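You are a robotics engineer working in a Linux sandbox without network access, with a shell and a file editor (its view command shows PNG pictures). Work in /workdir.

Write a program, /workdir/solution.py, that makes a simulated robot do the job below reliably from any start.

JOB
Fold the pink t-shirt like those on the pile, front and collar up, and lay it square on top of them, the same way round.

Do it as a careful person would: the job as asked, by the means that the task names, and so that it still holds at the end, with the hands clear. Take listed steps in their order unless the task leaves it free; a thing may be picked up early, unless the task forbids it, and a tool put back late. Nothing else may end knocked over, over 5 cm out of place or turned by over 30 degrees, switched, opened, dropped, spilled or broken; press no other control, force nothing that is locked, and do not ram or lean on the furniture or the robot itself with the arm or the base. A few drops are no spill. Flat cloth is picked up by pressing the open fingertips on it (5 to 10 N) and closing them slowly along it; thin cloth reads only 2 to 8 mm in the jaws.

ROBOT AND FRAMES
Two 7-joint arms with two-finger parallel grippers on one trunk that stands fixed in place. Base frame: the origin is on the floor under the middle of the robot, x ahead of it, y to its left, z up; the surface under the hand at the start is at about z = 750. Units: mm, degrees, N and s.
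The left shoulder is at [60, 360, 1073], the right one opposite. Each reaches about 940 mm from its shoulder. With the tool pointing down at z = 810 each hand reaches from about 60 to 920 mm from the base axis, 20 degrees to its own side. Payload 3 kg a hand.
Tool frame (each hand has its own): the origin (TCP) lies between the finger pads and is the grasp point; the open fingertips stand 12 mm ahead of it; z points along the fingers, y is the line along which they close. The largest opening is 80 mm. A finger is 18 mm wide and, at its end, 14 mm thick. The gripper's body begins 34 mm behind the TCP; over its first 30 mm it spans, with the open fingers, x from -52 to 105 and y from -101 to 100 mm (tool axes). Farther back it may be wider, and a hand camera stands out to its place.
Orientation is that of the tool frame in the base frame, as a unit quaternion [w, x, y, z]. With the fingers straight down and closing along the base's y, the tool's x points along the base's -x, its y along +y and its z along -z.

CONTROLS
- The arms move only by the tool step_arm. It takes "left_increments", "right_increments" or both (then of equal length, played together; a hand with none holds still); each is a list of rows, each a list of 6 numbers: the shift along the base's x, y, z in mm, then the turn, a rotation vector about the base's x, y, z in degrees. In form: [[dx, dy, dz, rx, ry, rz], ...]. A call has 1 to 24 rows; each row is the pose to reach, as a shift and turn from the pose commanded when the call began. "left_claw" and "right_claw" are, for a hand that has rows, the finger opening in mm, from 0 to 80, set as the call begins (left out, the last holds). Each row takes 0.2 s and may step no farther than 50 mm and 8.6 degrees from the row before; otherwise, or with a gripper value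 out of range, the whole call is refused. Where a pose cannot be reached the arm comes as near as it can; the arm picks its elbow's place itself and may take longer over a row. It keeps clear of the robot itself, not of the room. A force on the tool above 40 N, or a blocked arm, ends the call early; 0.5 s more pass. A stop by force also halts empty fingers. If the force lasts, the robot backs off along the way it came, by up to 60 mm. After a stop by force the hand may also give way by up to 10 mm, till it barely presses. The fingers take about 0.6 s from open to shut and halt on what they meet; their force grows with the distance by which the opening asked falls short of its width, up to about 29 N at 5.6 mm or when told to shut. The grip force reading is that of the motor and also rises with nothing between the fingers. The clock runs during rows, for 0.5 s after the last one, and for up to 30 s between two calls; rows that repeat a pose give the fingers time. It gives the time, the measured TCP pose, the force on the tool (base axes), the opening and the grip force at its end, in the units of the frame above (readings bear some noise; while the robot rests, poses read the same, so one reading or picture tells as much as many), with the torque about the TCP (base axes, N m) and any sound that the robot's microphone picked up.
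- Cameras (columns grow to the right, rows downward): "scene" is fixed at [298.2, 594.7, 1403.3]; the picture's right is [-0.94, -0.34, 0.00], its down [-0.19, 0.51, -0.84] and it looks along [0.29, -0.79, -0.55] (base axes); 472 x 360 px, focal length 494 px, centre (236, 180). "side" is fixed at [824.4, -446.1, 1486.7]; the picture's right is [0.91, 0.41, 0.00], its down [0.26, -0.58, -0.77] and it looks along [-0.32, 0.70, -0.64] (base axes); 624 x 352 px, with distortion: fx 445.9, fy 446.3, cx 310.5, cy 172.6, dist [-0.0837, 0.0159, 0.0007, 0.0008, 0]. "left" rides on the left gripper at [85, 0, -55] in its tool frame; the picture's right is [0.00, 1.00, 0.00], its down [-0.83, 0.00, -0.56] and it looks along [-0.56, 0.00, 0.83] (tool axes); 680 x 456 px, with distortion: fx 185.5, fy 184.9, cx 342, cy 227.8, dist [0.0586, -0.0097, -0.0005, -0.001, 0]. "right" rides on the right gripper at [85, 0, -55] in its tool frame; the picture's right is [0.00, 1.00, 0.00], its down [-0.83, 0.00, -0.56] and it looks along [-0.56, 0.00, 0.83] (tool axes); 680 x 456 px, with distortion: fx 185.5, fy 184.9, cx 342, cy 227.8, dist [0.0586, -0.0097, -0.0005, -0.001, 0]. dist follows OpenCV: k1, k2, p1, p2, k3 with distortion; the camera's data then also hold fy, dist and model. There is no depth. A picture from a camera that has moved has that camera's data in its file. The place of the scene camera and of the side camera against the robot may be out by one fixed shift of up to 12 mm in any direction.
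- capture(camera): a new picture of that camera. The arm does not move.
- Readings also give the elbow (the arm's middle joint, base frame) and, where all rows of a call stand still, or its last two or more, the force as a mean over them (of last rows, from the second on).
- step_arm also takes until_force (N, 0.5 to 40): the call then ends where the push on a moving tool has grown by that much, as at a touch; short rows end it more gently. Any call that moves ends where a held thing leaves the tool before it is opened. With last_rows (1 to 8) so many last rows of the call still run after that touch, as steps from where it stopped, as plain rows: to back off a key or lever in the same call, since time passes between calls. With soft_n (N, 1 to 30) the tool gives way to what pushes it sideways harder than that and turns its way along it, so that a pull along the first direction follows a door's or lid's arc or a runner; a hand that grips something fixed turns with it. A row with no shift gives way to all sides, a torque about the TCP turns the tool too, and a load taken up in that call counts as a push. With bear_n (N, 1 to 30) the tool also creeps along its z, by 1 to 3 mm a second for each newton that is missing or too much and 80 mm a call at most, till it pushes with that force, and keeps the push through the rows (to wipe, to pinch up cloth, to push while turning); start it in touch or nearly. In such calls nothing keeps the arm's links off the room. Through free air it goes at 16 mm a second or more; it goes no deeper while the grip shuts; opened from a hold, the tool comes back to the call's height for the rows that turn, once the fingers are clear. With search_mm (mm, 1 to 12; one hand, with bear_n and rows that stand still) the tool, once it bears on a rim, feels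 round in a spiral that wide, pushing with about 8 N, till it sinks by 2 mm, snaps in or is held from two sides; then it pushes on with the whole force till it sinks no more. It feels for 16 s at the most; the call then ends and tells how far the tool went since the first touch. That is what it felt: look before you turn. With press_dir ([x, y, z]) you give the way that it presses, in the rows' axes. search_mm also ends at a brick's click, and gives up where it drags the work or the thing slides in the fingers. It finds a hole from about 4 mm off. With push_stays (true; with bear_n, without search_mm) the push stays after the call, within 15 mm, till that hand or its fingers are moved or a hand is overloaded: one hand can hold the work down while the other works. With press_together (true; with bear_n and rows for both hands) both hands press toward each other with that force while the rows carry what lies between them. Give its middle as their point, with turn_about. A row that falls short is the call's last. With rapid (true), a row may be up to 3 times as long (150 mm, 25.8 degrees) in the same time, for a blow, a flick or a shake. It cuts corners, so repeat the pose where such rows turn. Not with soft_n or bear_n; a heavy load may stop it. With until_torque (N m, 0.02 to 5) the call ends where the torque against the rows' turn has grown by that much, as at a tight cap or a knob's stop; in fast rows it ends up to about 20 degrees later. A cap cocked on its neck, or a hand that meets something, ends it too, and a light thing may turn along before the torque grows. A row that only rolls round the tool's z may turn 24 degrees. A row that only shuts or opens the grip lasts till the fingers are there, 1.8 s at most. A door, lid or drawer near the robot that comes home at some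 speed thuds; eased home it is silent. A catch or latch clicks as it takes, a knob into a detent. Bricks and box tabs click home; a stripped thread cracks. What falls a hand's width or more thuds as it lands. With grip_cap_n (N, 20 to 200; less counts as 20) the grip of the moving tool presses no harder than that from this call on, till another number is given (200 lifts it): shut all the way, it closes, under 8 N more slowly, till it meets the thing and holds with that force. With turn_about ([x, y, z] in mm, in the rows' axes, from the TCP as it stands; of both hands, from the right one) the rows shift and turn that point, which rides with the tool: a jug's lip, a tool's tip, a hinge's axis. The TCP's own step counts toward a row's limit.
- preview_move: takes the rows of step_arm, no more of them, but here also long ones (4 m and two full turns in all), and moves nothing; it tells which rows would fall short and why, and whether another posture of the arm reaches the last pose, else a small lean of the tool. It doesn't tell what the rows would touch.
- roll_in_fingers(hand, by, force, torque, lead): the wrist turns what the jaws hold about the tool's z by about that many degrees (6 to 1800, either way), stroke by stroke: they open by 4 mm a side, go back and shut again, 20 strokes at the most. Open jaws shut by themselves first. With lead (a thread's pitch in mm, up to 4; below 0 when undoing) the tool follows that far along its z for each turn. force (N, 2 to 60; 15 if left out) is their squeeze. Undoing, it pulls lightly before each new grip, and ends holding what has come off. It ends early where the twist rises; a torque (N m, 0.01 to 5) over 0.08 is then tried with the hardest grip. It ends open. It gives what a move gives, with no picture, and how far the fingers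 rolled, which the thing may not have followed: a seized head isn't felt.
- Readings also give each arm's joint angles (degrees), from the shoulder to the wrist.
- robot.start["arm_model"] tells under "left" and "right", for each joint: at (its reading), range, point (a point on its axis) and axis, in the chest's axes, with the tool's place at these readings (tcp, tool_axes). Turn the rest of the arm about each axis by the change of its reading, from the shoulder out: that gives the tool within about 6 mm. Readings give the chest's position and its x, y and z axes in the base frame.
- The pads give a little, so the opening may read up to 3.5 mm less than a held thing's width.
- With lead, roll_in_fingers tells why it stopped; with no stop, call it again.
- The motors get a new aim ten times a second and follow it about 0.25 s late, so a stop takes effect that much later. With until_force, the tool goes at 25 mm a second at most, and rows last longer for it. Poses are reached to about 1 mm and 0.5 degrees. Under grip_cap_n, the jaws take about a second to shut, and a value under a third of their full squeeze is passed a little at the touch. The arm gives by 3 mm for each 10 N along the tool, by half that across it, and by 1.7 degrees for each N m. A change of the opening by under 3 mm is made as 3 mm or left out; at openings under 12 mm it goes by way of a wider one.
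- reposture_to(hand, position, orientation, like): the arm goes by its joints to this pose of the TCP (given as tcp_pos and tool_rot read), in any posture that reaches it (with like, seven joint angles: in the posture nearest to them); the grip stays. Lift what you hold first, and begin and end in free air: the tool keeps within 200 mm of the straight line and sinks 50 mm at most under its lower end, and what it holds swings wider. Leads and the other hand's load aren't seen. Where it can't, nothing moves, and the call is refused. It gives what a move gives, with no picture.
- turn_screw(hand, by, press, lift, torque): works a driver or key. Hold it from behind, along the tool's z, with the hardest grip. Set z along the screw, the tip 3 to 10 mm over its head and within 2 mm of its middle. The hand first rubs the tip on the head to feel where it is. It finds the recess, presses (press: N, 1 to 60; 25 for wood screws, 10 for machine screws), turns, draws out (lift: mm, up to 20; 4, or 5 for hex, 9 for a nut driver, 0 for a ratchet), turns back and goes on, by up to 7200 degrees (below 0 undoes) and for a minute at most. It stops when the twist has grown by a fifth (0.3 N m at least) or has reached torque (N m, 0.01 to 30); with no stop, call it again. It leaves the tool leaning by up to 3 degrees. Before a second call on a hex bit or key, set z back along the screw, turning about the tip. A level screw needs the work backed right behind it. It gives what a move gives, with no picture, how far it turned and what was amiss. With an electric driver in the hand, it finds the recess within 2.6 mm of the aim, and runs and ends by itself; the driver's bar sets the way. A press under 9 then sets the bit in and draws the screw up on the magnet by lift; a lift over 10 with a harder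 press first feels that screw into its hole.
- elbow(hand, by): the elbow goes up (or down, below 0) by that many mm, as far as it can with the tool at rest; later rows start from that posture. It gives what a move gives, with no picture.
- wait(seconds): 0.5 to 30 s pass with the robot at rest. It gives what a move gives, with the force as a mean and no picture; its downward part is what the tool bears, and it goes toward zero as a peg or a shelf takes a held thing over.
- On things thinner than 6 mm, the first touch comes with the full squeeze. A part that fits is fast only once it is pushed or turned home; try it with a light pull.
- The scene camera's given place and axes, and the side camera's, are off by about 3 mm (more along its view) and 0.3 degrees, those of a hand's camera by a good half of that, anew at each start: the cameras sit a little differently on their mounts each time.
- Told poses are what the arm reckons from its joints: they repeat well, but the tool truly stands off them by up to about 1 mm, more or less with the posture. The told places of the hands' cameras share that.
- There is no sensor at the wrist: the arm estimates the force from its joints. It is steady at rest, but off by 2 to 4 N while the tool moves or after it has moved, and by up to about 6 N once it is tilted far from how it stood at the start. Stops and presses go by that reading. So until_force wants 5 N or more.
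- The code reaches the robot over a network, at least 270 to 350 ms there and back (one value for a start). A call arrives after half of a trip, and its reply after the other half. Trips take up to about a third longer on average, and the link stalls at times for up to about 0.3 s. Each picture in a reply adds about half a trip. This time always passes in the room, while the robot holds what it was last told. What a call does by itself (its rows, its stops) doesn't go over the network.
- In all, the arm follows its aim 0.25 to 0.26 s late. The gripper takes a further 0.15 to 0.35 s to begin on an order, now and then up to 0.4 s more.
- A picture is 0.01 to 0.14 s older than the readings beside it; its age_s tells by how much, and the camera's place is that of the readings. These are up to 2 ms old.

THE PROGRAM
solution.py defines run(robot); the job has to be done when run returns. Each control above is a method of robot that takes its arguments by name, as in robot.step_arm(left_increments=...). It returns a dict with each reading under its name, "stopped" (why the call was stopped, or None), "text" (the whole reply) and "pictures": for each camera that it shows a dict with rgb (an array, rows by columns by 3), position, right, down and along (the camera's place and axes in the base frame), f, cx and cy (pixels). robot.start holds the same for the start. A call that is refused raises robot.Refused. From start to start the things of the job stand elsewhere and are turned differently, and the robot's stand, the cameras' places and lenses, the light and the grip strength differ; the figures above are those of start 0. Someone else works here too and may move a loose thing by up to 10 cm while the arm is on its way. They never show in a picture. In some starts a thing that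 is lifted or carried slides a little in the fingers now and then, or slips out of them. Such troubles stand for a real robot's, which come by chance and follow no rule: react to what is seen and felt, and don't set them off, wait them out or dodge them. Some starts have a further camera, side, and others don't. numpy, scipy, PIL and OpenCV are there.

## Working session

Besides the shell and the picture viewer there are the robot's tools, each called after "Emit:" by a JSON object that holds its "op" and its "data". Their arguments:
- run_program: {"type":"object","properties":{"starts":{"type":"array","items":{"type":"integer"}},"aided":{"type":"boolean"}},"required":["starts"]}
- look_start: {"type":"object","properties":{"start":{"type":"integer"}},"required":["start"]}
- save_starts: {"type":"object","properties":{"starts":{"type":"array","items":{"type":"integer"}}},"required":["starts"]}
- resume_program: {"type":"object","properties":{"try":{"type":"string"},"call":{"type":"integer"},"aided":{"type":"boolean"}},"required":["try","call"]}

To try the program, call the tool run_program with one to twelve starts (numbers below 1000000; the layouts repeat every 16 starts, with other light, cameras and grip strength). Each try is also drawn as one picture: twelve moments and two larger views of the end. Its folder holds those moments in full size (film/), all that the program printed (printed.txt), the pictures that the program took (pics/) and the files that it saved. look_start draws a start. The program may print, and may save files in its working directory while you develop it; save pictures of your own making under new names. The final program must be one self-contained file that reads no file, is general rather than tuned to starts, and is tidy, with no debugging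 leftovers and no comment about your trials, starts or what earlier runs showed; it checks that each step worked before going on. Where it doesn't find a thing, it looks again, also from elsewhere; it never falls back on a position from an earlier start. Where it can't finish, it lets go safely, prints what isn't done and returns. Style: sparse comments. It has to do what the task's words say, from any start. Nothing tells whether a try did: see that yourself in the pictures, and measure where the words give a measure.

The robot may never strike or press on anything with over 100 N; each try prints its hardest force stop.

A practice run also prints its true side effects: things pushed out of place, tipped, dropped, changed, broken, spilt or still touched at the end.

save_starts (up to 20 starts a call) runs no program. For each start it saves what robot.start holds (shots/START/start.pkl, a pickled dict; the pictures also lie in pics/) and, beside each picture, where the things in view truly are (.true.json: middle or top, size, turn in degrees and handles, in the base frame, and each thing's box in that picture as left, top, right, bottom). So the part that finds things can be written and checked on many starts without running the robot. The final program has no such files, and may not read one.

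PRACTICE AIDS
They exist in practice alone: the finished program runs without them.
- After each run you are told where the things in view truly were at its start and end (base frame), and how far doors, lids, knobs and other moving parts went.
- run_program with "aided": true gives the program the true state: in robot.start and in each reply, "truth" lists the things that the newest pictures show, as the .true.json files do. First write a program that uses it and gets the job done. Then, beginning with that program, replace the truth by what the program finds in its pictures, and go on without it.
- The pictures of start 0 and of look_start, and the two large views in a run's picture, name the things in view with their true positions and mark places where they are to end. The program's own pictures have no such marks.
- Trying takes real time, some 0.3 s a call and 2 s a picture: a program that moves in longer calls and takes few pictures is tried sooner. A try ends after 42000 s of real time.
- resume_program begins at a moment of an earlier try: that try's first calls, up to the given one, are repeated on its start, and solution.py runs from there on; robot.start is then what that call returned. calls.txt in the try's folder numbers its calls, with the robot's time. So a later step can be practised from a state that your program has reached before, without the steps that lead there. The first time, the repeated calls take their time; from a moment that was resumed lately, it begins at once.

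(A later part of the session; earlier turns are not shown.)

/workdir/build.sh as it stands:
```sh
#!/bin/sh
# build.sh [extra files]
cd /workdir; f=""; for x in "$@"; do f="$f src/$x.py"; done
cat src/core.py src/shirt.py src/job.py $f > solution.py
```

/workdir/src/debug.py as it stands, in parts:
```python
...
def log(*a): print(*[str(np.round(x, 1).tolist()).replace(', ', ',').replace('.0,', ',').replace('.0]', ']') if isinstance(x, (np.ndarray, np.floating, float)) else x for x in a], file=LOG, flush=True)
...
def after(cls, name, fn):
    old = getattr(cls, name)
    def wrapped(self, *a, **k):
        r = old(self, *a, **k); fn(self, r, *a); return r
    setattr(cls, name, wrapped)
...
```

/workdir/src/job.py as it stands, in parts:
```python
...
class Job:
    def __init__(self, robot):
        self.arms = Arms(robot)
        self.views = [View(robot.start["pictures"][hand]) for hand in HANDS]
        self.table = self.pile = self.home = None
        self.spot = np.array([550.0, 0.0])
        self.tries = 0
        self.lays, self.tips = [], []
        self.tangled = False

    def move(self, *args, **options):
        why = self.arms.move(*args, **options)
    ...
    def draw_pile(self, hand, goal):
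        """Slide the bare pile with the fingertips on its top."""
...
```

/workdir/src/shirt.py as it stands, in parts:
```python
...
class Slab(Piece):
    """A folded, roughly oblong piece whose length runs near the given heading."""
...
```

```bash
cd /workdir; sed -n 360,700p src/job.py; cat src/debug.py src/var1.py src/real1.py
```

```text
        pairs.append(("sleeves", self.corner_pair(mask, *SLEEVE_SPAN)))
        for name, pair in pairs:
            if pair and self.lays[-1:] != [name]:
                return self.lay_by_corners(mask, pair, name)
        return self.open_out(self.pick_up_corner(mask), 2)

    def lay_by_corners(self, mask, pair, name):
        self.lays.append(name)
        self.pinch({h: tip_grip(mask, pair[h]) for h in HANDS})
        return self.stretch_and_lay(480.0 if name == "sleeves" else 552.0)

    def corner_pair(self, mask, shortest, longest):
        """The sharpest two free corners that lie this far apart, other than the two just let go."""
        def just_held(tip):
            return any(np.linalg.norm(tip - held) < 110 for held in self.tips)

        found = sharp_corners(mask)
        rated = [(pointed + 30 * sum(np.linalg.norm(tip - other) < 130 for other, _ in found), tip)
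                 for tip, pointed in found]
        pairs = sorted(itertools.combinations(rated, 2), key=lambda pair: pair[0][0] + pair[1][0])
        shared = (self.share([a, b]) for (_, a), (_, b) in pairs
                  if shortest < np.linalg.norm(a - b) < longest and not (just_held(a) and just_held(b)))
        return next(filter(None, shared), None)

    def ready(self, trunk):
        if trunk.error > 4.8 or trunk.scale.min() < 0.92 or self.front_up(trunk.mask):
            return False
        if min(side * trunk.sleeve_end(side)[1] for side in (1, -1)) < (175 if "hem" in self.lays else 215):
            return False
        return min(self.folding_margins(trunk.place)) > -35

    # ---- folding

    def fold(self, folds, top, land, arch, sweep, centre, bow=0.0):
        """Carry one or two grips from where their cloth belongs over to their goals, and look at the result."""
        plans, pair_reach = [], self.table.pair_reach
        for hands in ([HANDS, HANDS[::-1]] if len(folds) == 2 else [[LEFT], [RIGHT]]):
            grips, goals, yaws, paths = {}, {}, {}, {}
            for hand, (grip, start, goal), (other, _, _) in zip(hands, folds, folds[::-1]):
                grips[hand], goals[hand] = grip, goal
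                yaws[hand] = easy_yaw(hand, grip.xy, grip.ridge, 0.0, goal, None if other is grip else other.xy)
                yaw = unwound(hand, grip.xy, press_pose(hand, grip.xy, top, yaws[hand], grip.tilt)[1])
                halfway = (goal - start) / 2
                crest = 14 + arch * np.linalg.norm(halfway)
                paths[hand] = [air_pose(hand, start + halfway * (1 - np.cos(np.pi * s)) + bow * np.sin(np.pi * s),
                                        top + s * (land - top) + crest * np.sin(np.pi * s) ** 0.7,
                                        yaw + s * (yaws[hand] - yaw), grip.tilt)
                               for s in np.arange(0.125, 1.01, 0.125).clip(max=0.9999)]
                paths[hand].append(air_pose(hand, goal + sweep * unit(goal - start), land + 2, yaws[hand], grip.tilt))
            margin = self.table.path_reach(hand, grip.xy, goal) if other is grip else min(
                pair_reach(grips[LEFT].xy, grips[RIGHT].xy, PINCH_REACH),
                pair_reach(goals[LEFT], goals[RIGHT], LOW_REACH))
            plans.append((margin, grips, yaws, [{h: paths[h][i] for h in hands} for i in range(9)]))
        margin, grips, yaws, legs = max(plans, key=lambda plan: plan[0])
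        if margin < -30:
            raise Mishap("the fold is out of reach")
        idle = {h: self.look_pose(h, centre + [-60, SIDE[h] * 400]) for h in HANDS if h not in grips}
        self.pinch(grips, yaws, top, idle, unit(folds[0][2] - folds[0][1]))
        self.move([(legs[0], 25), *legs[1:-1]])
        self.check_hold(grips)
        return self.let_go(centre, list(grips), 26, legs[-1])

    def sleeve_fold(self, trunk, side, crease):
        """A sleeve that trails toward the collar is first drawn out to where it belongs."""
        from_side, _, opening = SLEEVE_FOLD
        along, out = trunk.sleeve_end(side) * [1, side]
        trailing = max(along - SLEEVE[0], 0.0)
        grip = Grip(trunk.place(along, side * (out - from_side)), trunk.angle, opening)
        along, out = along - trailing, max(out, min(out + 1.1 * trailing, SLEEVE[1] - 5)) - from_side
        goal = trunk.place(along + SLEEVE_SHIFT, side * (2 * (crease + SLEEVE_TAKEUP) - out))
        return grip, trunk.place(along, side * out), goal

    def hem_fold(self, trunk, side, crease, hem):
        from_side, from_end, opening = HEM_FOLD
        grip = Grip(trunk.hem_corner(side) + turned((from_end, -side * from_side), trunk.angle), trunk.angle, opening)
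        goal = trunk.place(hem[0] + from_end, side * (2 * (crease + HEM_TAKEUP) - side * hem[1] + from_side))
        return grip, grip.xy, goal

    def fold_side(self, trunk, side, crease, hem, land):
        """The sleeve, drawn low across the back, turns the whole side over; a hem that stays behind follows."""
        bow = -SLEEVE_BOW * direction(trunk.angle)
        trunk.see(self.fold([self.sleeve_fold(trunk, side, crease)], 3.0, land, SLEEVE_ARCH, 35.0, trunk.centre, bow))
        if side * trunk.side(side, 85, 55) > crease + 30:
            raise Mishap("the sleeve did not stay folded")
        if side * trunk.side(side, -160, 50) > crease + 21:
            trunk.see(self.fold([self.hem_fold(trunk, side, crease, hem)], 3.0, 20.0, 0.7, 1.0, trunk.centre))

    def fold_sides(self, trunk):
        first = min((1, -1), key=lambda side: side * trunk.sleeve_end(side)[1])
        hems = {side: (trunk.end(-1, side * 110), side * HEM[1] * trunk.scale[1]) for side in (1, -1)}
        for side, land in ((first, 16.0), (-first, 24.0)):
            self.fold_side(trunk, side, self.pile.size[1] / 2, hems[side], land)
        strip = Slab(trunk.mask, trunk.angle)
        if strip.length < 385 or abs(strip.width - self.pile.size[1]) > 28 or strip.fill < 0.9:
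            raise Mishap("the sides are not folded straight")
        return strip

    def fold_half(self, strip):
        """Fold the hem over toward the collar; the packet's length runs from the crease to the collar."""
        from_side, from_end, opening = END_FOLD
        crease = strip.length / 2 - self.pile.size[0] + 6 - HALF_TAKEUP
        left, right = (strip.side(side, 28 - strip.length / 2) for side in (1, -1))
        half = max((left - right) / 2 - from_side, 58.0)
        if left - right < 136:
            raise Mishap("the hem is bunched")
        folds = []
        for across in (half, -half):
            along = strip.end(-1, (left + right) / 2 + 0.85 * across) + from_end
            grip = Grip(strip.place(along, (left + right) / 2 + across), strip.angle + 90, opening, 16.0)
            folds.append((grip, grip.xy, strip.place(2 * crease - along, across)))
        packet = Slab(self.fold(folds, 6.0, 36.0, 0.4, 35.0, strip.place(crease + 100, 0)), strip.angle)
        if np.abs(packet.size - self.pile.size).max() > 32 or packet.overhang > 28 or packet.fill < 0.85:
            raise Mishap("the hem is not folded square")
        return packet

    # ---- stacking

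    def stack(self, packet):
        """Lift the packet by its crease and cuffs and draw it onto the pile collar first, which turns it face up."""
        pile, depth = self.pile, np.clip(packet.length - COLLAR_TO_CUFFS, 62.0, 78.0)
        opening = min(depth + 9, 80.0)
        middle = np.mean([packet.side(side, 35 - packet.length / 2) for side in (1, -1)])
        grip = Grip(packet.place(packet.end(-1) + depth - opening / 2, middle), packet.angle + 90, opening)
        hang, ahead = packet.length - depth + 27, direction(packet.angle)
        last = depth - 4 - packet.length / 2
        first, top = last + hang + DRAW, Pile.HEIGHT + hang + 20
        hand = min(HANDS, key=lambda h: max(radius(h, pile.place(first, 0)), radius(h, grip.xy)))
        nearer, sideways, farthest = 0.0, normal(self.table.back), pile.place(first, 0)
        if radius(hand, farthest) > LAY_REACH + 40:
            _, hand, nearer = min((abs(y) + 9 * max(radius(h, farthest + y * sideways) - LAY_REACH, 0), h, y)
                                  for h in HANDS for y in np.arange(-330.0, 331.0, 10.0))
        site = pile.centre + nearer * sideways

        def strain(plan):
            yaw, swing = plan
            return abs(swing) / 20 + max(twist(hand, grip.xy, yaw), twist(hand, site, yaw + swing))

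        yaw, swing = min(((wrap(grip.ridge, 180.0) + a, wrap(pile.angle - packet.angle + 180) + b)
                          for a in (-180, 0, 180) for b in (-360, 0, 360)), key=strain)
        self.pinch({hand: grip}, {hand: yaw}, 10.0, self.aside(OTHER[hand], grip.xy), ahead)
        legs = [({hand: air_pose(hand, grip.xy + 15 * ahead, 50, yaw)}, 25),
                ({hand: air_pose(hand, grip.xy + 0.7 * hang * ahead, top + 20, yaw)}, 45)]
        if nearer:
            waiting = site + 60 * self.table.back + SIDE[hand] * 360 * sideways
            self.move([*legs, {hand: air_pose(hand, waiting, top + 20, yaw + swing / 2)}], stride=55)
            self.check_hold([hand])
            self.draw_pile(OTHER[hand], site)
            swing, pile = swing + wrap(self.pile.angle - pile.angle), self.pile
            legs = [self.aside(OTHER[hand], pile.centre)]

        def above(along, height):
            return {hand: air_pose(hand, pile.place(along, 0), height, yaw + swing)}

        self.move([*legs, (above(first, top + 20), 40), 1], stride=60)
        self.check_hold([hand])
        self.move([7, above(first, top - 10), above(last + 30, Pile.HEIGHT + 34),
                   (above(last, Pile.HEIGHT + 20), 15)], stride=36)
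        end = above(last - UNCURL, Pile.HEIGHT + STROKE)
        self.move([1, (above(last - 20, Pile.HEIGHT + STROKE - 2), 12), (end, 18),
                   ({hand: raised(end[hand], 60)}, 35)], {hand: 50})
        return hand

    def stroke(self, hand):
        """Stroke the roll that the grip has left out toward the crease."""
        yaw = easy_yaw(hand, self.pile.centre, self.pile.angle)
        start, end = (air_pose(hand, self.pile.place(along, 0), Pile.HEIGHT + STROKE, yaw) for along in (-14, -135))
        self.move([{hand: raised(start, 60)}, ({hand: start}, 30), ({hand: end}, 20), ({hand: raised(end, 60)}, 40)],
                  {hand: 80}, 100)

    def flaws(self, hand):
        """What keeps the shirt on the pile from being neatly folded and square on it."""
        pile, view, pair = self.pile, self.view_from_above(self.pile.centre, Pile.HEIGHT + 14, hand), []
        for across in (50, -50):
            self.move([{hand: self.look_pose(hand, pile.centre + [20, across], 240)}], stride=100)
            pair.append(self.arms.picture(hand))
        self.views = [view]
        packet = Slab(self.cloth(self.views), pile.angle)
        points = turned(places(packet.mask) - pile.centre, -pile.angle)
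        edges = np.abs(np.percentile(points, [0.3, 99.7], axis=0)) - pile.size / 2
        bare = turned(places(opened(view.teal & grown(packet.mask, 60), 4)) - packet.centre, -packet.angle)
        uncovered = (np.abs(bare) - packet.size / 2).max(initial=0)
        shares_of_limit = {
            "its size differs from the pile's": np.abs(packet.size - pile.size).max() / 24,
            "it is not square on the pile": max(np.abs(edges).max() / 25, uncovered / 25,
                                                abs(wrap(packet.angle - pile.angle)) / 9),
            "a part of it sticks out": max(packet.overhang / 15, (1 - packet.fill) / 0.14),
            "it is not smooth": max(packet.furrows(view) / 0.2, (packet.crest(pair) - Pile.HEIGHT) / 58,
                                    packet.print_hidden(view) / 0.18),
            "its collar is not in the middle": abs(packet.collar_offset(view)) / 28,
            "its front is not up": 1 - self.front_up(packet.mask)}
        allowed = 0.82 if self.arms.time < FUSSY_UNTIL else 0.96
        return [flaw for flaw, share in shares_of_limit.items() if share > allowed]

    # ---- a pile that is out of reach

    def draw_pile(self, hand, goal):
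        """Slide the bare pile with the fingertips on its top."""
        arms, pile, xy = self.arms, self.pile, self.pile.place(-62, 0)
        pose = leaning_pose(hand, xy, Pile.HEIGHT + 2, bearing(hand, xy))
        self.move([{hand: raised(pose, 200)}, {hand: raised(pose, 60)}, ({hand: raised(pose, 10)}, 25)],
                  {hand: 80}, 100)
        arms.move([({hand: raised(pose, -15)}, 5)], until_force=6)
        self.home = pile.centre if self.home is None else self.home
        arms.move([5, ({hand: arms.shifted(hand, [*(goal - pile.centre), 0])}, 15)], bear_n=14, press_dir=[0, 0, -1])
        self.move([{hand: arms.shifted(hand, [0, 0, 90])}])
        self.find_pile(goal, hand)
        if np.linalg.norm(self.pile.centre - goal) > 30:
            raise Mishap("the pile did not come along")

    def push_pile(self, shift):
        """Push the pile by the side of its lowest shirt."""
        arms, way = self.arms, unit(shift)
        hand = max(HANDS, key=lambda h: direction(bearing(h, self.home)) @ way)
        reach = ((self.pile.corners() - self.pile.centre) @ way).max()
        side = self.pile.centre - (np.abs(turned(way, -self.pile.angle)) ** 2 @ self.pile.size / 2 + 3) * way
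        poses = [leaning_pose(hand, xy, PUSH_HEIGHT, heading(way))
                 for xy in np.linspace(self.pile.centre - (reach + 40) * way, side + shift, 60)]
        end = max(poses, key=lambda pose: pose[0][:2] @ way + 9 * min(slack(hand, *pose) - 3, 0))
        arms.move([self.aside(OTHER[hand], self.home), {hand: raised(poses[0], 220)}], {hand: 80}, 100)
        arms.untwist(hand, 40.0)
        arms.move([{hand: raised(poses[0], 220)}, {hand: raised(poses[0], 50)}, ({hand: poses[0]}, 20),
                   ({hand: end}, 14)])
        clear = arms.shifted(hand, [*(-60 * way), 10])
        arms.move([({hand: clear}, 25), {hand: raised(clear, 200)}])
        arms.untwist(hand)
        return hand

    def pile_top(self, view, near):
        place = drawn(self.pile.corners() - self.pile.centre + near)
        return Slab(biggest(opened(view.teal | view.pink, 10), place), self.pile.angle)

    def return_pile(self):
        """Push the pile home in stages with the shirt on it, following it by the outline of its top."""
        pile, top = self.pile, self.pile_top(self.views[0], self.pile.centre)
        for pushes in range(6):
            distance = np.linalg.norm(self.home - pile.centre)
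            if distance < (24 if pushes < 3 else 40):
                self.home = None
                return
            goal = pile.centre + (self.home - pile.centre) / np.ceil(distance / PUSH_STAGE)
            view = self.view_from_above(goal, Pile.HEIGHT + 14, self.push_pile(goal - pile.centre))
            before, top = top, self.pile_top(view, goal)
            pile.centre, pile.angle = pile.centre + top.centre - before.centre, pile.angle + top.angle - before.angle
            pile.see(drawn(pile.corners()))
        raise Trouble("the pile is not back in its place")

    # ---- the whole

    def set_down(self):
        """Lower whatever the hands hold onto the free table, open them and take them up and apart."""
        arms, holders = self.arms, self.holders()
        if holders:
            middle = np.mean([arms.pos(h)[:2] for h in holders], axis=0)
            place = self.table.roomy_place(middle)
            goals = {h: (arms.pos(h)[:2] + place - middle, arms.yaw(h)) for h in holders}
            for height in (520, 110):
                arms.move([{**self.aside(OTHER[holders[0]], place),
                            **{h: air_pose(h, xy, height, yaw) for h, (xy, yaw) in goals.items()}}])
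        arms.move([1, {h: arms.shifted(h, [0, 0, 40]) for h in HANDS}], dict.fromkeys(HANDS, 46))
        for hand in HANDS:
            here = arms.pos(hand)[:2]
            away = unit(here - arms.pos(OTHER[hand])[:2]) + unit(SHOULDER[hand][:2] + [400, 0] - here)
            arms.move([{hand: arms.shifted(hand, [*(50 * away), 70])}])

    def recover(self, again):
        arms, holders = self.arms, self.holders()
        if holders and not again and self.home is None:
            return self.open_out(holders[0], 1)
        if holders or again or min(arms.pos(h)[2] for h in HANDS) < TABLE_Z + 250:
            self.set_down()
        return self.look(self.spot)

    def make_room(self, mask):
        """Get the shirt off a pile that was drawn near, and slide the pile back."""
        if (mask & grown(self.pile.mask, 30)).any():
            self.put_down(self.pick_up(mask), self.pile.centre - 280 * unit(self.home - self.pile.centre))
        self.find_pile(self.pile.centre)
        hand = min(HANDS, key=lambda h: radius(h, self.home))
        self.move([self.aside(OTHER[hand], self.pile.centre)], stride=130)
        self.draw_pile(hand, self.home)
        self.home = None
        return self.look(self.spot)

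    def finish(self, hand):
        self.stroke(hand)
        flaws = self.flaws(hand)
        if self.home is not None and (not flaws or self.arms.time > REFOLD_UNTIL):
            self.return_pile()
        if flaws and self.arms.time > REFOLD_UNTIL:
            raise Trouble("the pink t-shirt lies on the pile, but " + " and ".join(flaws))
        return flaws

    def work(self):
        mask, mishaps = self.survey(), 0
        self.find_pile(self.teal_spot(self.views))
        while mishaps < 8:
            try:
                if mask is None:
                    mask = self.recover(mishaps > 1)
                if area(mask) < 8000:
                    mask = self.find_shirt()
                if self.home is not None:
                    mask = self.make_room(mask)
                shirt = Shirt(mask)
                trunk = Trunk(shirt)
                if mishaps < 2 and self.ready(trunk):
                    self.tangled = True
                    packet = self.fold_half(self.fold_sides(trunk))
                    self.find_pile(self.pile.centre)
                    flaws = self.finish(self.stack(packet))
                    if not flaws:
                        return
                    print("Folding again:", " and ".join(flaws))
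                    mask = self.cloth(self.views)
                elif self.arms.time > SPREAD_UNTIL:
                    raise Trouble("the pink t-shirt could not be spread out for folding")
                else:
                    mask = self.spread(shirt, mishaps > 1)
                mishaps = 0
            except Mishap as mishap:
                print("Starting again:", mishap)
                mask, mishaps = None, mishaps + 1 + isinstance(mishap, Blocked)
        raise Trouble("the arms cannot get at the pink t-shirt")


def run(robot):
    job = Job(robot)
    try:
        job.work()
    except (Trouble, Mishap, robot.Refused) as trouble:
        print("Not done:", trouble)
        job.set_down()


import re, os, time, pickle, sys, traceback
START = int((re.findall(r'start(\d+)', os.getcwd()) or [os.environ.get('START', 0)])[-1])
REAL = 'runs' in os.getcwd()
LOG = open('log.txt', 'w') if REAL else sys.stdout
def log(*a): print(*[str(np.round(x, 1).tolist()).replace(', ', ',').replace('.0,', ',').replace('.0]', ']') if isinstance(x, (np.ndarray, np.floating, float)) else x for x in a], file=LOG, flush=True)
class Cap(BaseException): pass
class Spy:
    cap = 1e9; peek = False; prev = ''
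    def __init__(s, robot):
        s.r = robot; s.start = robot.start; s.Refused = robot.Refused; s.t = robot.start.get('t', 0); s.shirt = None; s.n = 0; s.last = robot.start
        s.note(robot.start)
    def note(s, r):
        for t in r.get('truth') or []:
            if 'pink' in t['name']: s.shirt = t
    def where(s):
        f = sys._getframe(2); names = []
        while f and f.f_code.co_name not in ('work', 'run'):
            if f.f_code.co_name not in ('move', 'wrapped', 'picture', '<listcomp>', 'step_arm'): names.append(f.f_code.co_name)
            f = f.f_back
        return '<'.join(names[:2])
    def step_arm(s, **a):
        if s.t > s.cap: raise Cap()
        hs = [h for h in HANDS if h + '_increments' in a]; w = s.where()
        if s.peek:
            opening = [h for h in hs if a.get(h + '_claw', 0) > 0 and s.last[h + '_finger_gap'] < 28]
            for cam in s.peek(w, opening, s.prev): s.capture(cam, 'peek')
        s.prev = w
        t = time.time(); r = s.r.step_arm(**a); s.n += 1; s.last = r
        log('#%d %s t=%.1f +%.1f %dr %.0fs' % (s.n, w, r['t'], r['t'] - s.t, len(a[hs[0] + '_increments']), time.time() - t),
            ' | '.join('%s %s f%s g%.1f j3=%d' % (h[0], np.round(r[h + '_tcp_pos']).astype(int).tolist(), np.round(r[h + '_force']).astype(int).tolist(), r[h + '_finger_gap'], r[h + '_joint angles'][2]) for h in hs).replace(', ', ','), (r['stopped'] or '')[:110])
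        s.t = r['t']; return r
    def preview_move(s, **a):
        r = s.r.preview_move(**a); s.n += 1; log('#%d preview' % s.n, r['text'][:260].replace('\n', ' ')); return r
    def reposture_to(s, **a):
        s.n += 1
        try: r = s.r.reposture_to(**a)
        except s.Refused as e: log('reposture refused', str(e)[:150]); raise
        log('#%d reposture' % s.n, a['hand'], r['t'] - s.t, np.array(r[a['hand'] + '_joint angles'])); s.t = r['t']; s.last = r; return r
    def capture(s, camera, tag='cap'):
        r = s.r.capture(camera=camera); s.n += 1; s.note(r)
        if camera not in r['pictures']: return r
        if REAL: pickle.dump((r['pictures'][camera], s.shirt), open('%s%03d_%s.pkl' % (tag, s.n, camera), 'wb'))
        if s.shirt and r.get('truth') and (camera != 'left' or 'flaws' in s.where()):
            log('#%d %s' % (s.n, tag), camera, np.array(s.shirt['own_corners']), 'neck', np.array(s.shirt['neck']), 'open', str(s.shirt['lies_open']), 'top', s.shirt['top_z'])
        return r
    def __getattr__(s, k): return getattr(s.r, k)
def after(cls, name, fn):
    old = getattr(cls, name)
    def wrapped(self, *a, **k):
        r = old(self, *a, **k); fn(self, r, *a); return r
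    setattr(cls, name, wrapped)
after(Shirt, '__init__', lambda s, r, *a: log('  SHIRT err', s.error, s.centre, s.angle, 'scale', s.scale * 100, 'crease', s.crease, 'area', area(s.mask) / 1e3))
after(Trunk, '__init__', lambda s, r, *a: log('  TRUNK err', s.error, s.centre, s.angle, 'scale', s.scale * 100))
after(Slab, '__init__', lambda s, r, *a: isinstance(s, Pile) or log('  SLAB', s.centre, 'angle', s.angle, 'LxW', s.length, s.width, 'over', s.overhang, 'fill', s.fill * 100))
after(Pile, '__init__', lambda s, r, *a: log('  PILE', s.centre, 'angle', s.angle, 'LxW', s.length, s.width))
after(Table, 'best_place', lambda s, r, *a: log('  place', r[0], r[1], r[2]))
after(Job, 'front_up', lambda s, r, *a: log('  front', r))
after(Job, 'sleeve_fold', lambda s, r, *a: log('  sleeve', a[1], r[0].xy, r[1], r[2]))
after(Job, 'hem_fold', lambda s, r, *a: log('  hemfold', a[1], r[0].xy, r[1], r[2]))
import builtins
def print(*a, **k):
    if a and str(a[0]).endswith('again:'): log('  MISHAP', str(a[1])[:150])
    else: builtins.print(*a, **k)
def run(robot):
    robot = Spy(robot); setup(robot); t = time.time()
    try: robot.job = Job(robot); robot.job.work(); end = 'done'
    except Trouble as e: end = 'trouble ' + str(e)
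    except Cap: end = 'cap'
    except Exception: end = 'crash'; log(traceback.format_exc())
    log(end); print(end, round(robot.t), round(time.time() - t))
after(Job, 'flaws', lambda s, r, *a: log('  FLAWS', r))
after(Slab, 'furrows', lambda s, r, *a: log('  furrows', r * 100))
after(Job, 'lay_by_corners', lambda s, r, *a: log('  laid', a[2]))

def variant(): pass

after(Slab, 'crest', lambda s, r, *a: log('  crest', r))
after(Slab, 'collar_offset', lambda s, r, *a: log('  collar', r))
def setup(spy):
    variant(); spy.cap = 300
    def finish(s, hand):
        s.stroke(hand); flaws = s.flaws(hand)
        if s.home is not None and (not flaws or spy.t > 215):
            spy.cap += 25; s.return_pile()
        if flaws and spy.t > 215: raise Cap()
        return flaws
    Job.finish = finish
    old = Job.stack
    def stack(s, p):
        spy.cap = max(spy.cap, spy.t + 55); return old(s, p)
    Job.stack = stack
```

```bash
cd /workdir; cat src/ghost.py; cat tools/dry.py; cat tools/bias.py
```

```text
# free-air rehearsal: the cloth is imagined, the arms are real
import copy
def setup(spy):
    global TABLE_Z
    rng = np.random.default_rng(START); G = {'front': (START // 16) % 2 == 1, 'mask': None}
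    if START >= 64: return probe(spy)
    def return_pile(s):
        s.view_from_above(s.home, 40, s.push_pile(s.home - s.pile.centre)); s.pile.centre, s.home = s.home, None
    Job.return_pile = return_pile
    variant(); TAIL = [150, 300, 250][START % 3]
    def shape(centre, angle, creases):
        pts = places(Shirt.DEPTH > 0) - Shirt.ANCHOR
        for c in creases: pts = Shirt.creased(pts, c)
        m = np.zeros(Shirt.DEPTH.shape, bool); ij = np.round(cells(centre + turned(pts, angle))).astype(int)
        m[ij[:, 0].clip(0, m.shape[0] - 1), ij[:, 1].clip(0, m.shape[1] - 1)] = True
        return closed(m, 4)
    old_place = Table.best_place
    def bp(s, *a):
        r = old_place(s, *a); G['place'] = r; return r
    Table.best_place = bp
    real_cloth, real_survey, real_pile = Job.cloth, Job.survey, Job.find_pile
    def cloth(s, views):
        w = [f.name for f in traceback.extract_stack()]
        if 'survey' in w: return real_cloth(s, views)
        _, c, a = G['place']
        if 'take_lowest_point' in w: return drawn(c + turned([(TAIL, 0), (TAIL + 70, 70), (590, 70), (590, -70), (TAIL + 70, -70)], a))
        if 'put_down' in w or 'make_room' in w: return drawn(s.spot + [(90, 90), (90, -90), (-90, -90), (-90, 90)])
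        if 'stretch_and_lay' in w: return shape(c + turned((-85, 0), a), a + 4, [(0, 90)])
        if 'lay_by_hem' in w: G['front'] = False; G['cr'] = []; return shape(c, a, [])
        if 'fold_side' in w:
            G['n'] = G.get('n', 0) + 1
            G['cr'].append((G['side'] * 90, 88))
            return shape(c, a, G['cr'])
        if 'fold_half' in w: return shape(c, a, G['cr'] + [(180, 16) if G['in'] @ direction(a) > 0 else (0, -16)])
        return drawn(s.pile.centre + rng.uniform(-5, 5, 2) + turned([(110, 90), (110, -90), (-110, -90), (-110, 90)], s.pile.angle + rng.uniform(-3, 3)))
    Slab.furrows = lambda s, v: G.setdefault('fu', [0.0] * 9 + [0.5, 0.5] * (START // 32)).pop()
    Job.cloth = cloth; Job.front_up = lambda s, m: G['front'] or any(f.name == 'flaws' for f in traceback.extract_stack())
    fs, fo = Job.fold_side, Job.fold
    def fold_side(s, shirt, side, *a): G['side'] = side; return fs(s, shirt, side, *a)
    def fold(s, folds, *a): G['in'] = folds[0][2] - folds[0][0].xy; return fo(s, folds, *a)
    Job.fold_side, Job.fold = fold_side, fold
    after(View, '__init__', lambda v, r, *a: any(f.name == 'flaws' for f in traceback.extract_stack()) and v.teal.fill(False))
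    spy.cap = 175
    Slab.crest = lambda s, p: 80; Slab.collar_offset = lambda s, v: 0
    def find_pile(s, near=None, hand=None):
        if s.pile is not None:
            s.view_from_above(near, 30, hand); s.pile = copy.copy(s.pile); s.pile.centre = np.array(near); s.pile.mask = drawn(s.pile.corners())
        if s.pile is None:
            try: real_pile(s, near)
            except Trouble:
                if REAL: raise
                s.pile = Pile.__new__(Pile); s.pile.centre = np.array(spy.r.pile[:2]); s.pile.angle = 46.0 if START % 16 in (4, 8) else 1.0; s.pile.size = np.array([221., 186]); s.pile.mask = drawn(s.pile.centre + [(105, 86), (105, -86), (-105, -86), (-105, 86)])
            global at
            at = lambda xy, height: np.array([xy[0], xy[1], TABLE_Z + height + (72 if REAL else 0)])
    Job.find_pile = find_pile
    Arms.force = lambda s, h: np.array([0, 0, 8.0])
    Arms.gap = lambda s, h: max(4.0, s.last[h + '_finger_gap'])
    mv = Arms.move
    def move(s, legs, *a, **k):
        if 'until_force' in k: legs = [({h: s.shifted(h, (0.2 if START % 2 else 0.01) * (p[0] - s.pos(h))) for h, p in legs[0][0].items()}, 5)]; k = {}
        bad = [(h, np.round(r[h][0]), round(slack(h, *r[h]))) for r in s.rows(legs, 40) for h in HANDS if slack(h, *r[h]) < 0]
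        if bad: log('  SLACK', min(bad, key=lambda b: b[2]))
        why = mv(s, legs, *a, **k)
        if why: log('  WHY', why[:100], {h: np.array(s.last[h + '_joint angles']).round().tolist() for h in HANDS})
        if why and 'force' in why: raise Cap()
    Arms.move = move

def piles(s, tag):
    r = s.arms.robot.capture(camera=RIGHT); r2 = s.arms.robot.capture(camera=LEFT)
    log(tag, [(t['name'][7:12], t['centre'], t['yaw'], t['tilt']) for t in r['truth'] + r2['truth'] if 'folded teal' in t['name']])
def probe(spy):
    def work(s):
        s.survey(); s.find_pile(s.teal_spot(s.views)); piles(s, 'before')
        s.draw_pile(RIGHT, 90.0); piles(s, 'dragged')
        s.return_pile(); piles(s, 'pushed')
    Job.work = work; spy.cap = 70
# dry run of solution.py against a fake robot that only checks the call format
import sys, runpy, numpy as np
sys.path.insert(0,'/workdir/tools')
from common import *
from scipy.spatial.transform import Rotation as Rot
class Fake:
    class Refused(Exception): pass
    def __init__(s,n):
        s.pile={0:(540,-415),12:(540,-415),1:(640,-415),2:(540,-664),3:(540,-664),5:(540,-714),6:(590,-614),7:(540,-614),9:(590,-664),10:(490,-614),11:(490,-614),14:(490,-614),13:(640,-614),15:(640,-664),4:(958,-53),8:(887,-124)}[n%16]; n%=16; s.start=start(n); s.start['truth']=list(truth(n).values()); s.st={k:v for k,v in s.start.items() if k not in('pictures',)}
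    def step_arm(s,**a):
        k=3 if a.get('rapid') else 1; n=set()
        for h in('left','right'):
            if h+'_increments' not in a: assert h+'_claw' not in a; continue
            rows=np.array(a[h+'_increments']); assert 1<=len(rows)<=24; n.add(len(rows))
            P=np.vstack([np.zeros(6),rows])
            assert np.linalg.norm(np.diff(P[:,:3],axis=0),axis=1).max()<=50*k
            Rr=Rot.from_rotvec(P[:,3:],degrees=True); assert np.degrees((Rr[1:]*Rr[:-1].inv()).magnitude()).max()<=8.6*k
            s.st[h+'_tcp_pos']=list(np.array(s.st[h+'_tcp_pos'])+rows[-1,:3])
            q=s.st[h+'_tool_rot']; q=(Rr[-1]*Rot.from_quat(q[1:]+q[:1])).as_quat(); s.st[h+'_tool_rot']=[q[3],q[0],q[1],q[2]]
            if h+'_claw' in a: s.st[h+'_finger_gap']=max(3,a[h+'_claw'])
        assert len(n)==1
        s.st['t']+=0.2*n.pop()+0.85
        return dict(s.st)
    def preview_move(s,**a): return {'text':'ok'}
    def capture(s,camera,**k):
        s.st['t']+=.5
        return dict(stopped=None,truth=s.start['truth'],pictures=s.start['pictures'])
if __name__=='__main__':
    import os
    for n in sys.argv[1:]: os.environ['START']=n; runpy.run_path('/workdir/solution.py')['run'](Fake(int(n)))
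import sys,pickle; sys.path.insert(0,'/workdir/tools')
from ends import PILE
exec(''.join(open('/workdir/src/%s.py'%n).read() for n in('core','shirt','job')))
R=[]
for o in pickle.load(open('/workdir/v/finals.pkl','rb')):
    if o['name']<'023': continue
    L=int(o['name'].split('/')[1].split(':')[0])%16; true=46 if L in(4,8) else 1
    pile=Pile.__new__(Pile); pile.__dict__=o['pile']; v=View(o['pic'],54)
    m=biggest(closed(opened(v.pink&~v.wood,3),4),pile.mask); p=Slab(m,pile.angle)
    c=pile.centre if L in(4,8) else np.array(PILE[L])
    q=Piece(); q.centre=c; q.angle=true; q.see(m)
    crease=-np.degrees(np.arctan((q.end(-1,55)-q.end(-1,-55))/110))
    mid=[(q.side(1,x)+q.side(-1,x))/2 for x in(-80,0,60)]; wid=[(q.side(1,x)-q.side(-1,x)) for x in(-80,0,60)]
    r=[wrap(pile.angle-true),*turned(pile.centre-c,-true),wrap(p.angle-true),crease,*mid,*wid,q.end(-1,0,60),q.end(1,0,60)]; R.append(r)
    print(o['name'].ljust(12),np.round(r).astype(int))
R=np.array(R); print('pile angle,x,y | axis, crease | mid x3 | width x3 | ends'); print(np.median(R,0).round(1)); print(R.std(0).round(1))
```

```bash
cd /workdir; python - <<'E'
p='src/job.py'; s=open(p).read()
s=s.replace("""        self.tangled = False

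    def move(""","""        self.tangled = self.pile_drawn = False

    def move(""")
s=s.replace("""        self.home = pile.centre if self.home is None else self.home
""","""        self.home, self.pile_drawn = pile.centre if self.home is None else self.home, True
""")
s=s.replace("""            if distance < (24 if pushes < 3 else 40):
                self.home = None
                return""","""            if distance < (24 if pushes < 3 else 40):
                self.pile_drawn = False
                return""")
s=s.replace("if holders and not again and self.home is None:","if holders and not again and not self.pile_drawn:")
s=s.replace("""        self.draw_pile(hand, self.home)
        self.home = None
""","""        self.draw_pile(hand, self.home)
        self.pile_drawn = False
""")
s=s.replace("if self.home is not None and (not flaws","if self.pile_drawn and (not flaws")
s=s.replace("""                if self.home is not None:
                    mask = self.make_room""","""                if self.pile_drawn:
                    mask = self.make_room""")
open(p,'w').write(s)
p='src/ghost.py'; s=open(p).read()
s=s.replace("s.pile.centre, s.home = s.home, None","s.pile.centre, s.pile_drawn = s.home, False")
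s=s.replace("Slab.crest = lambda s, p: 80;","Slab.print_hidden = lambda s, v: 0; Slab.crest = lambda s, p: 80;")
open(p,'w').write(s)
open('src/far1.py','w').write('''
after(Slab, 'crest', lambda s, r, *a: log('  crest', r))
after(Slab, 'collar_offset', lambda s, r, *a: log('  collar', r))
after(Slab, 'print_hidden', lambda s, r, *a: log('  hidden', r * 100))
def setup(spy):
    spy.cap = 470
    old = Job.stack
    def stack(s, p):
        spy.cap = max(spy.cap, min(spy.t + 130, 600)); return old(s, p)
    Job.stack = stack
''')
E
grep -n "home\|pile_drawn" src/job.py; ./build.sh debug var1 ghost; for n in 4 36 40 8; do timeout 300 python tools/dry.py $n | grep -v "^#" | tail -8; done
```

```text
45:        self.table = self.pile = self.home = None
49:        self.tangled = self.pile_drawn = False
562:        self.home, self.pile_drawn = pile.centre if self.home is None else self.home, True
572:        hand = max(HANDS, key=lambda h: direction(bearing(h, self.home)) @ way)
578:        arms.move([self.aside(OTHER[hand], self.home), {hand: raised(poses[0], 220)}], {hand: 80}, 100)
592:        """Push the pile home in stages with the shirt on it, following it by the outline of its top."""
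595:            distance = np.linalg.norm(self.home - pile.centre)
597:                self.pile_drawn = False
599:            goal = pile.centre + (self.home - pile.centre) / np.ceil(distance / PUSH_STAGE)
626:        if holders and not again and not self.pile_drawn:
635:            self.put_down(self.pick_up(mask), self.pile.centre - 280 * unit(self.home - self.pile.centre))
637:        hand = min(HANDS, key=lambda h: radius(h, self.home))
639:        self.draw_pile(hand, self.home)
640:        self.pile_drawn = False
646:        if self.pile_drawn and (not flaws or self.arms.time > REFOLD_UNTIL):
661:                if self.pile_drawn:
  sleeve -1 [656.1,561.3] [656.1,561.3] [507.3,374.9]
  sleeve 1 [399.9,196.9] [399.9,196.9] [526.6,403.7]
  SLAB [603.6,327.4] angle 145.0 LxW 399.8 177.9 over 4.9 fill 99.7
  SLAB [526.2,381.8] angle 144.9 LxW 214.5 177.7 over 3.0 fill 98.4
  SLAB [750,148] angle 49.8 LxW 221.7 182.1 over 0.0 fill 99.8
  FLAWS []
done
done 150 3
  SLAB [742.5,147.6] angle 49.4 LxW 221.5 181.9 over 0.7 fill 99.8
  FLAWS ['it is not smooth']
  MISHAP it is not smooth
  SHIRT err 49.0 [625.4,379] 163.0 scale [86,86] crease [0,400] area 33.1
  TRUNK err 2.8 [544,346.6] 180.0 scale [45.9,57.2]
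  place 15.6 [740,-30] 120.0
cap
cap 177 3
  SLAB [736,28] angle 49.8 LxW 221.7 182.1 over 0.0 fill 99.8
  FLAWS ['it is not smooth']
  MISHAP it is not smooth
  SHIRT err 48.9 [612.8,259.8] 164.7 scale [86,86] crease [0,400] area 33.1
  TRUNK err 2.8 [532,226.6] 180.0 scale [45.9,57.2]
  place 33.0 [660,-80] 105.0
cap
cap 176 3
  sleeve -1 [636,485.8] [636,485.8] [501.7,283]
  sleeve 1 [411.6,99.2] [411.6,99.2] [522.9,322.2]
  SLAB [603.7,247.8] angle 150.0 LxW 399.7 178.5 over 5.6 fill 99.7
  SLAB [521.8,295.2] angle 150.0 LxW 214.2 178.5 over 3.7 fill 98.2
  SLAB [731,31.5] angle 46.2 LxW 221.6 182.4 over 0.1 fill 99.6
  FLAWS []
done
done 148 3
```

```bash
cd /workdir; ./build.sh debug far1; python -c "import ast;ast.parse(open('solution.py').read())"
```

```text
(no output)
```

Emit:
{"op": "run_program", "data": {"starts": [228,232,244,248,260,264,276,280,292,296,308,312], "aided": true}}

```text
start 228: the program ran to its end; ended at 470 s after 183 calls; force stops 0; side effects: pink tee is still touched; picture: runs/031_start228/film.png
truly, at the start (base frame, mm): pink t-shirt middle [727.0, 237.0, 772.0], its own corners (two of the hem, then the upper outer ends) [[698.0, 190.0, 753.0], [727.0, 244.0, 752.0], [789.0, 204.0, 751.0], [626.0, 308.0, 752.0]], the middle of its top edge [745.0, 292.0, 752.0], 22% lying open
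truly, at the end (base frame, mm): pink t-shirt middle [671.0, 11.0, 788.0], its own corners (two of the hem, then the upper outer ends) [[591.0, 6.0, 752.0], [755.0, -132.0, 891.0], [763.0, -143.0, 898.0], [543.0, 227.0, 764.0]], the middle of its top edge [723.0, 63.0, 763.0], 30% lying open; folded teal t-shirt middle [957.0, -52.0, 781.0], turned -43.0 degrees; folded cream t-shirt middle [961.0, -42.0, 760.0], turned -46.0 degrees; pomegranate half middle [1043.0, -350.0, 763.0], turned -45.0 degrees; black press plate middle [1110.0, -269.0, 765.0], turned -45.0 degrees
truly, parts that move: light switch rocker turns from -7 (shut) to 7 (open) degrees: 7 at the start, 7 to 7 on the way, 7 at the end; door lever turns from 0 (shut) to 40 (open) degrees: -0 at the start, -0 to -0 on the way, -0 at the end
cap 470 5646

start 232: the program ran to its end; ended at 471 s after 190 calls; force stops 1, the hardest at 40 N; side effects: pink tee is still touched; picture: runs/031_start232/film.png
truly, at the start (base frame, mm): pink t-shirt middle [642.0, 240.0, 772.0], its own corners (two of the hem, then the upper outer ends) [[606.0, 198.0, 753.0], [644.0, 247.0, 752.0], [698.0, 198.0, 751.0], [554.0, 326.0, 751.0]], the middle of its top edge [669.0, 292.0, 752.0], 22% lying open
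truly, at the end (base frame, mm): pink t-shirt middle [589.0, 210.0, 754.0], its own corners (two of the hem, then the upper outer ends) [[345.0, 151.0, 761.0], [468.0, 415.0, 774.0], [775.0, 306.0, 763.0], [637.0, -7.0, 754.0]], the middle of its top edge [770.0, 136.0, 752.0], 90% lying open
truly, parts that move: light switch rocker turns from -7 (shut) to 7 (open) degrees: 7 at the start, 7 to 7 on the way, 7 at the end; door lever turns from 0 (shut) to 40 (open) degrees: -0 at the start, -0 to -0 on the way, -0 at the end
cap 470 5348

start 244: the program ran to its end; ended at 476 s after 190 calls; force stops 0; side effects: pink tee is still touched; picture: runs/031_start244/film.png
truly, at the start (base frame, mm): pink t-shirt middle [727.0, 237.0, 772.0], its own corners (two of the hem, then the upper outer ends) [[698.0, 190.0, 753.0], [727.0, 244.0, 752.0], [789.0, 204.0, 751.0], [626.0, 308.0, 752.0]], the middle of its top edge [745.0, 292.0, 752.0], 22% lying open; light switch rocker middle [838.0, 697.0, 1193.0], turned to 7.0 degrees (shut -7.0, open 7.0)
truly, at the end (base frame, mm): pink t-shirt middle [497.0, 347.0, 843.0], its own corners (two of the hem, then the upper outer ends) [[530.0, 285.0, 757.0], [566.0, 183.0, 752.0], [469.0, 415.0, 784.0], [488.0, 443.0, 916.0]], the middle of its top edge [495.0, 375.0, 949.0], 21% lying open; folded teal t-shirt middle [954.0, -50.0, 781.0], turned -44.0 degrees; folded cream t-shirt middle [958.0, -40.0, 760.0], turned -46.0 degrees
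truly, parts that move: light switch rocker turns from -7 (shut) to 7 (open) degrees: 7 at the start, 7 to 7 on the way, 7 at the end; door lever turns from 0 (shut) to 40 (open) degrees: -0 at the start, -0 to -0 on the way, -0 at the end
cap 476 5468

start 248: the program ran to its end; ended at 314 s after 122 calls; force stops 1, the hardest at 40 N; side effects: none; picture: runs/031_start248/film.png
truly, at the start (base frame, mm): pink t-shirt middle [642.0, 240.0, 772.0], its own corners (two of the hem, then the upper outer ends) [[606.0, 198.0, 753.0], [644.0, 247.0, 752.0], [698.0, 198.0, 751.0], [554.0, 326.0, 751.0]], the middle of its top edge [669.0, 292.0, 752.0], 22% lying open
truly, at the end (base frame, mm): pink t-shirt middle [878.0, -137.0, 806.0], its own corners (two of the hem, then the upper outer ends) [[927.0, -25.0, 797.0], [988.0, -97.0, 793.0], [894.0, -111.0, 798.0], [870.0, -94.0, 815.0]], the middle of its top edge [951.0, -61.0, 793.0], 25% lying open; folded teal t-shirt middle [888.0, -125.0, 781.0], turned -46.0 degrees; folded cream t-shirt middle [895.0, -117.0, 760.0], turned -49.0 degrees; pomegranate half middle [972.0, -421.0, 763.0], turned -45.0 degrees
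done 313 3689

start 260: the program ran to its end; ended at 517 s after 203 calls; force stops 0; side effects: pink tee is still touched; picture: runs/031_start260/film.png
truly, at the start (base frame, mm): pink t-shirt middle [727.0, 237.0, 772.0], its own corners (two of the hem, then the upper outer ends) [[698.0, 190.0, 753.0], [727.0, 244.0, 752.0], [789.0, 204.0, 751.0], [626.0, 308.0, 752.0]], the middle of its top edge [745.0, 292.0, 752.0], 22% lying open
truly, at the end (base frame, mm): pink t-shirt middle [464.0, 434.0, 796.0], its own corners (two of the hem, then the upper outer ends) [[555.0, 284.0, 752.0], [551.0, 306.0, 768.0], [433.0, 496.0, 842.0], [484.0, 366.0, 787.0]], the middle of its top edge [460.0, 474.0, 857.0], 23% lying open; folded teal t-shirt middle [954.0, -61.0, 781.0], turned -44.0 degrees; folded cream t-shirt middle [958.0, -51.0, 760.0], turned -47.0 degrees
cap 517 5592

start 264: the program ran to its end; ended at 324 s after 131 calls; force stops 0; side effects: none; picture: runs/031_start264/film.png
truly, at the start (base frame, mm): pink t-shirt middle [642.0, 240.0, 772.0], its own corners (two of the hem, then the upper outer ends) [[606.0, 198.0, 753.0], [644.0, 247.0, 752.0], [698.0, 198.0, 751.0], [554.0, 326.0, 751.0]], the middle of its top edge [669.0, 292.0, 752.0], 22% lying open; folded teal t-shirt middle [887.0, -124.0, 781.0], turned -44.0 degrees; folded cream t-shirt middle [891.0, -114.0, 760.0], turned -46.0 degrees
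truly, at the end (base frame, mm): pink t-shirt middle [488.0, 222.0, 781.0], its own corners (two of the hem, then the upper outer ends) [[530.0, 132.0, 752.0], [560.0, 152.0, 761.0], [498.0, 237.0, 783.0], [491.0, 244.0, 752.0]], the middle of its top edge [564.0, 223.0, 765.0], 17% lying open; folded teal t-shirt middle [874.0, -113.0, 781.0], turned -44.0 degrees; folded cream t-shirt middle [878.0, -102.0, 760.0], turned -46.0 degrees; pomegranate half middle [972.0, -421.0, 763.0], turned -45.0 degrees; black press plate middle [1039.0, -339.0, 765.0], turned -45.0 degrees
trouble the arms cannot get at the pink t-shirt 324 3800

start 276: the program ran to its end; ended at 471 s after 188 calls; force stops 0; side effects: none; picture: runs/031_start276/film.png
truly, at the start (base frame, mm): pink t-shirt middle [727.0, 237.0, 772.0], its own corners (two of the hem, then the upper outer ends) [[698.0, 190.0, 753.0], [727.0, 244.0, 752.0], [789.0, 204.0, 751.0], [626.0, 308.0, 752.0]], the middle of its top edge [745.0, 292.0, 752.0], 22% lying open
truly, at the end (base frame, mm): pink t-shirt middle [711.0, 306.0, 757.0], its own corners (two of the hem, then the upper outer ends) [[610.0, 301.0, 752.0], [646.0, 44.0, 756.0], [515.0, 291.0, 752.0], [886.0, 478.0, 763.0]], the middle of its top edge [695.0, 472.0, 754.0], 56% lying open; light switch rocker middle [838.0, 697.0, 1193.0], turned to 7.0 degrees (shut -7.0, open 7.0)
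truly, parts that move: light switch rocker turns from -7 (shut) to 7 (open) degrees: 7 at the start, 7 to 7 on the way, 7 at the end
cap 470 5351

start 280: the program ran to its end; ended at 471 s after 180 calls; force stops 1, the hardest at 53 N; side effects: pink tee is still touched; picture: runs/031_start280/film.png
truly, at the start (base frame, mm): pink t-shirt middle [642.0, 240.0, 772.0], its own corners (two of the hem, then the upper outer ends) [[606.0, 198.0, 753.0], [644.0, 247.0, 752.0], [698.0, 198.0, 751.0], [554.0, 326.0, 751.0]], the middle of its top edge [669.0, 292.0, 752.0], 22% lying open; folded teal t-shirt middle [887.0, -124.0, 781.0], turned -44.0 degrees; folded cream t-shirt middle [891.0, -114.0, 760.0], turned -46.0 degrees
truly, at the end (base frame, mm): pink t-shirt middle [450.0, 271.0, 1040.0], its own corners (two of the hem, then the upper outer ends) [[524.0, 408.0, 833.0], [386.0, 144.0, 823.0], [332.0, 99.0, 1168.0], [568.0, 499.0, 1151.0]], the middle of its top edge [429.0, 272.0, 1085.0], 13% lying open
cap 471 5550

start 292: the program ran to its end; ended at 226 s after 89 calls; force stops 0; side effects: none; picture: runs/031_start292/film.png
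truly, at the start (base frame, mm): pink t-shirt middle [727.0, 237.0, 772.0], its own corners (two of the hem, then the upper outer ends) [[698.0, 190.0, 753.0], [727.0, 244.0, 752.0], [789.0, 204.0, 751.0], [626.0, 308.0, 752.0]], the middle of its top edge [745.0, 292.0, 752.0], 22% lying open; light switch rocker middle [838.0, 697.0, 1193.0], turned to 7.0 degrees (shut -7.0, open 7.0)
truly, at the end (base frame, mm): pink t-shirt middle [942.0, -58.0, 805.0], its own corners (two of the hem, then the upper outer ends) [[994.0, 63.0, 804.0], [1073.0, -23.0, 795.0], [897.0, -14.0, 802.0], [965.0, -55.0, 801.0]], the middle of its top edge [1023.0, 23.0, 799.0], 25% lying open; folded teal t-shirt middle [955.0, -47.0, 781.0], turned -43.0 degrees; folded cream t-shirt middle [960.0, -35.0, 760.0], turned -45.0 degrees
truly, parts that move: light switch rocker turns from -7 (shut) to 7 (open) degrees: 7 at the start, 7 to 7 on the way, 7 at the end; door lever turns from 0 (shut) to 40 (open) degrees: -0 at the start, -0 to -0 on the way, -0 at the end
done 226 2832

start 296: the program ran to its end; ended at 471 s after 183 calls; force stops 0; side effects: pink tee is still touched; picture: runs/031_start296/film.png
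truly, at the start (base frame, mm): pink t-shirt middle [642.0, 240.0, 772.0], its own corners (two of the hem, then the upper outer ends) [[606.0, 198.0, 753.0], [644.0, 247.0, 752.0], [698.0, 198.0, 751.0], [554.0, 326.0, 751.0]], the middle of its top edge [669.0, 292.0, 752.0], 22% lying open
truly, at the end (base frame, mm): pink t-shirt middle [855.0, 133.0, 961.0], its own corners (two of the hem, then the upper outer ends) [[816.0, -34.0, 1160.0], [911.0, 259.0, 1174.0], [925.0, 299.0, 836.0], [805.0, -44.0, 826.0]], the middle of its top edge [859.0, 138.0, 766.0], 16% lying open; folded teal t-shirt middle [887.0, -120.0, 781.0], turned -44.0 degrees; folded cream t-shirt middle [891.0, -111.0, 760.0], turned -46.0 degrees
cap 471 5551

start 308: the program ran to its end; ended at 543 s after 213 calls; force stops 1, the hardest at 40 N; side effects: none; picture: runs/031_start308/film.png
truly, at the start (base frame, mm): pink t-shirt middle [727.0, 237.0, 772.0], its own corners (two of the hem, then the upper outer ends) [[698.0, 190.0, 753.0], [727.0, 244.0, 752.0], [789.0, 204.0, 751.0], [626.0, 308.0, 752.0]], the middle of its top edge [745.0, 292.0, 752.0], 22% lying open
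truly, at the end (base frame, mm): pink t-shirt middle [966.0, -43.0, 807.0], its own corners (two of the hem, then the upper outer ends) [[1013.0, 70.0, 798.0], [1068.0, -9.0, 806.0], [940.0, -18.0, 801.0], [999.0, -31.0, 807.0]], the middle of its top edge [1042.0, 42.0, 795.0], 26% lying open; folded teal t-shirt middle [971.0, -36.0, 781.0], turned -42.0 degrees; folded cream t-shirt middle [975.0, -25.0, 760.0], turned -45.0 degrees
truly, parts that move: light switch rocker turns from -7 (shut) to 7 (open) degrees: 7 at the start, 7 to 7 on the way, 7 at the end; door lever turns from 0 (shut) to 40 (open) degrees: -0 at the start, -0 to -0 on the way, -0 at the end
done 542 5629

start 312: the program ran to its end; ended at 387 s after 145 calls; force stops 0; side effects: none; picture: runs/031_start312/film.png
truly, at the start (base frame, mm): pink t-shirt middle [642.0, 240.0, 772.0], its own corners (two of the hem, then the upper outer ends) [[606.0, 198.0, 753.0], [644.0, 247.0, 752.0], [698.0, 198.0, 751.0], [554.0, 326.0, 751.0]], the middle of its top edge [669.0, 292.0, 752.0], 22% lying open; folded teal t-shirt middle [887.0, -124.0, 781.0], turned -44.0 degrees; folded cream t-shirt middle [891.0, -114.0, 760.0], turned -46.0 degrees
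truly, at the end (base frame, mm): pink t-shirt middle [891.0, -139.0, 808.0], its own corners (two of the hem, then the upper outer ends) [[923.0, -11.0, 802.0], [982.0, -110.0, 799.0], [880.0, -79.0, 813.0], [945.0, -151.0, 806.0]], the middle of its top edge [985.0, -76.0, 793.0], 25% lying open; folded teal t-shirt middle [889.0, -127.0, 781.0], turned -46.0 degrees; folded cream t-shirt middle [896.0, -120.0, 760.0], turned -48.0 degrees; pomegranate half middle [972.0, -421.0, 763.0], turned -45.0 degrees
done 386 4683
```

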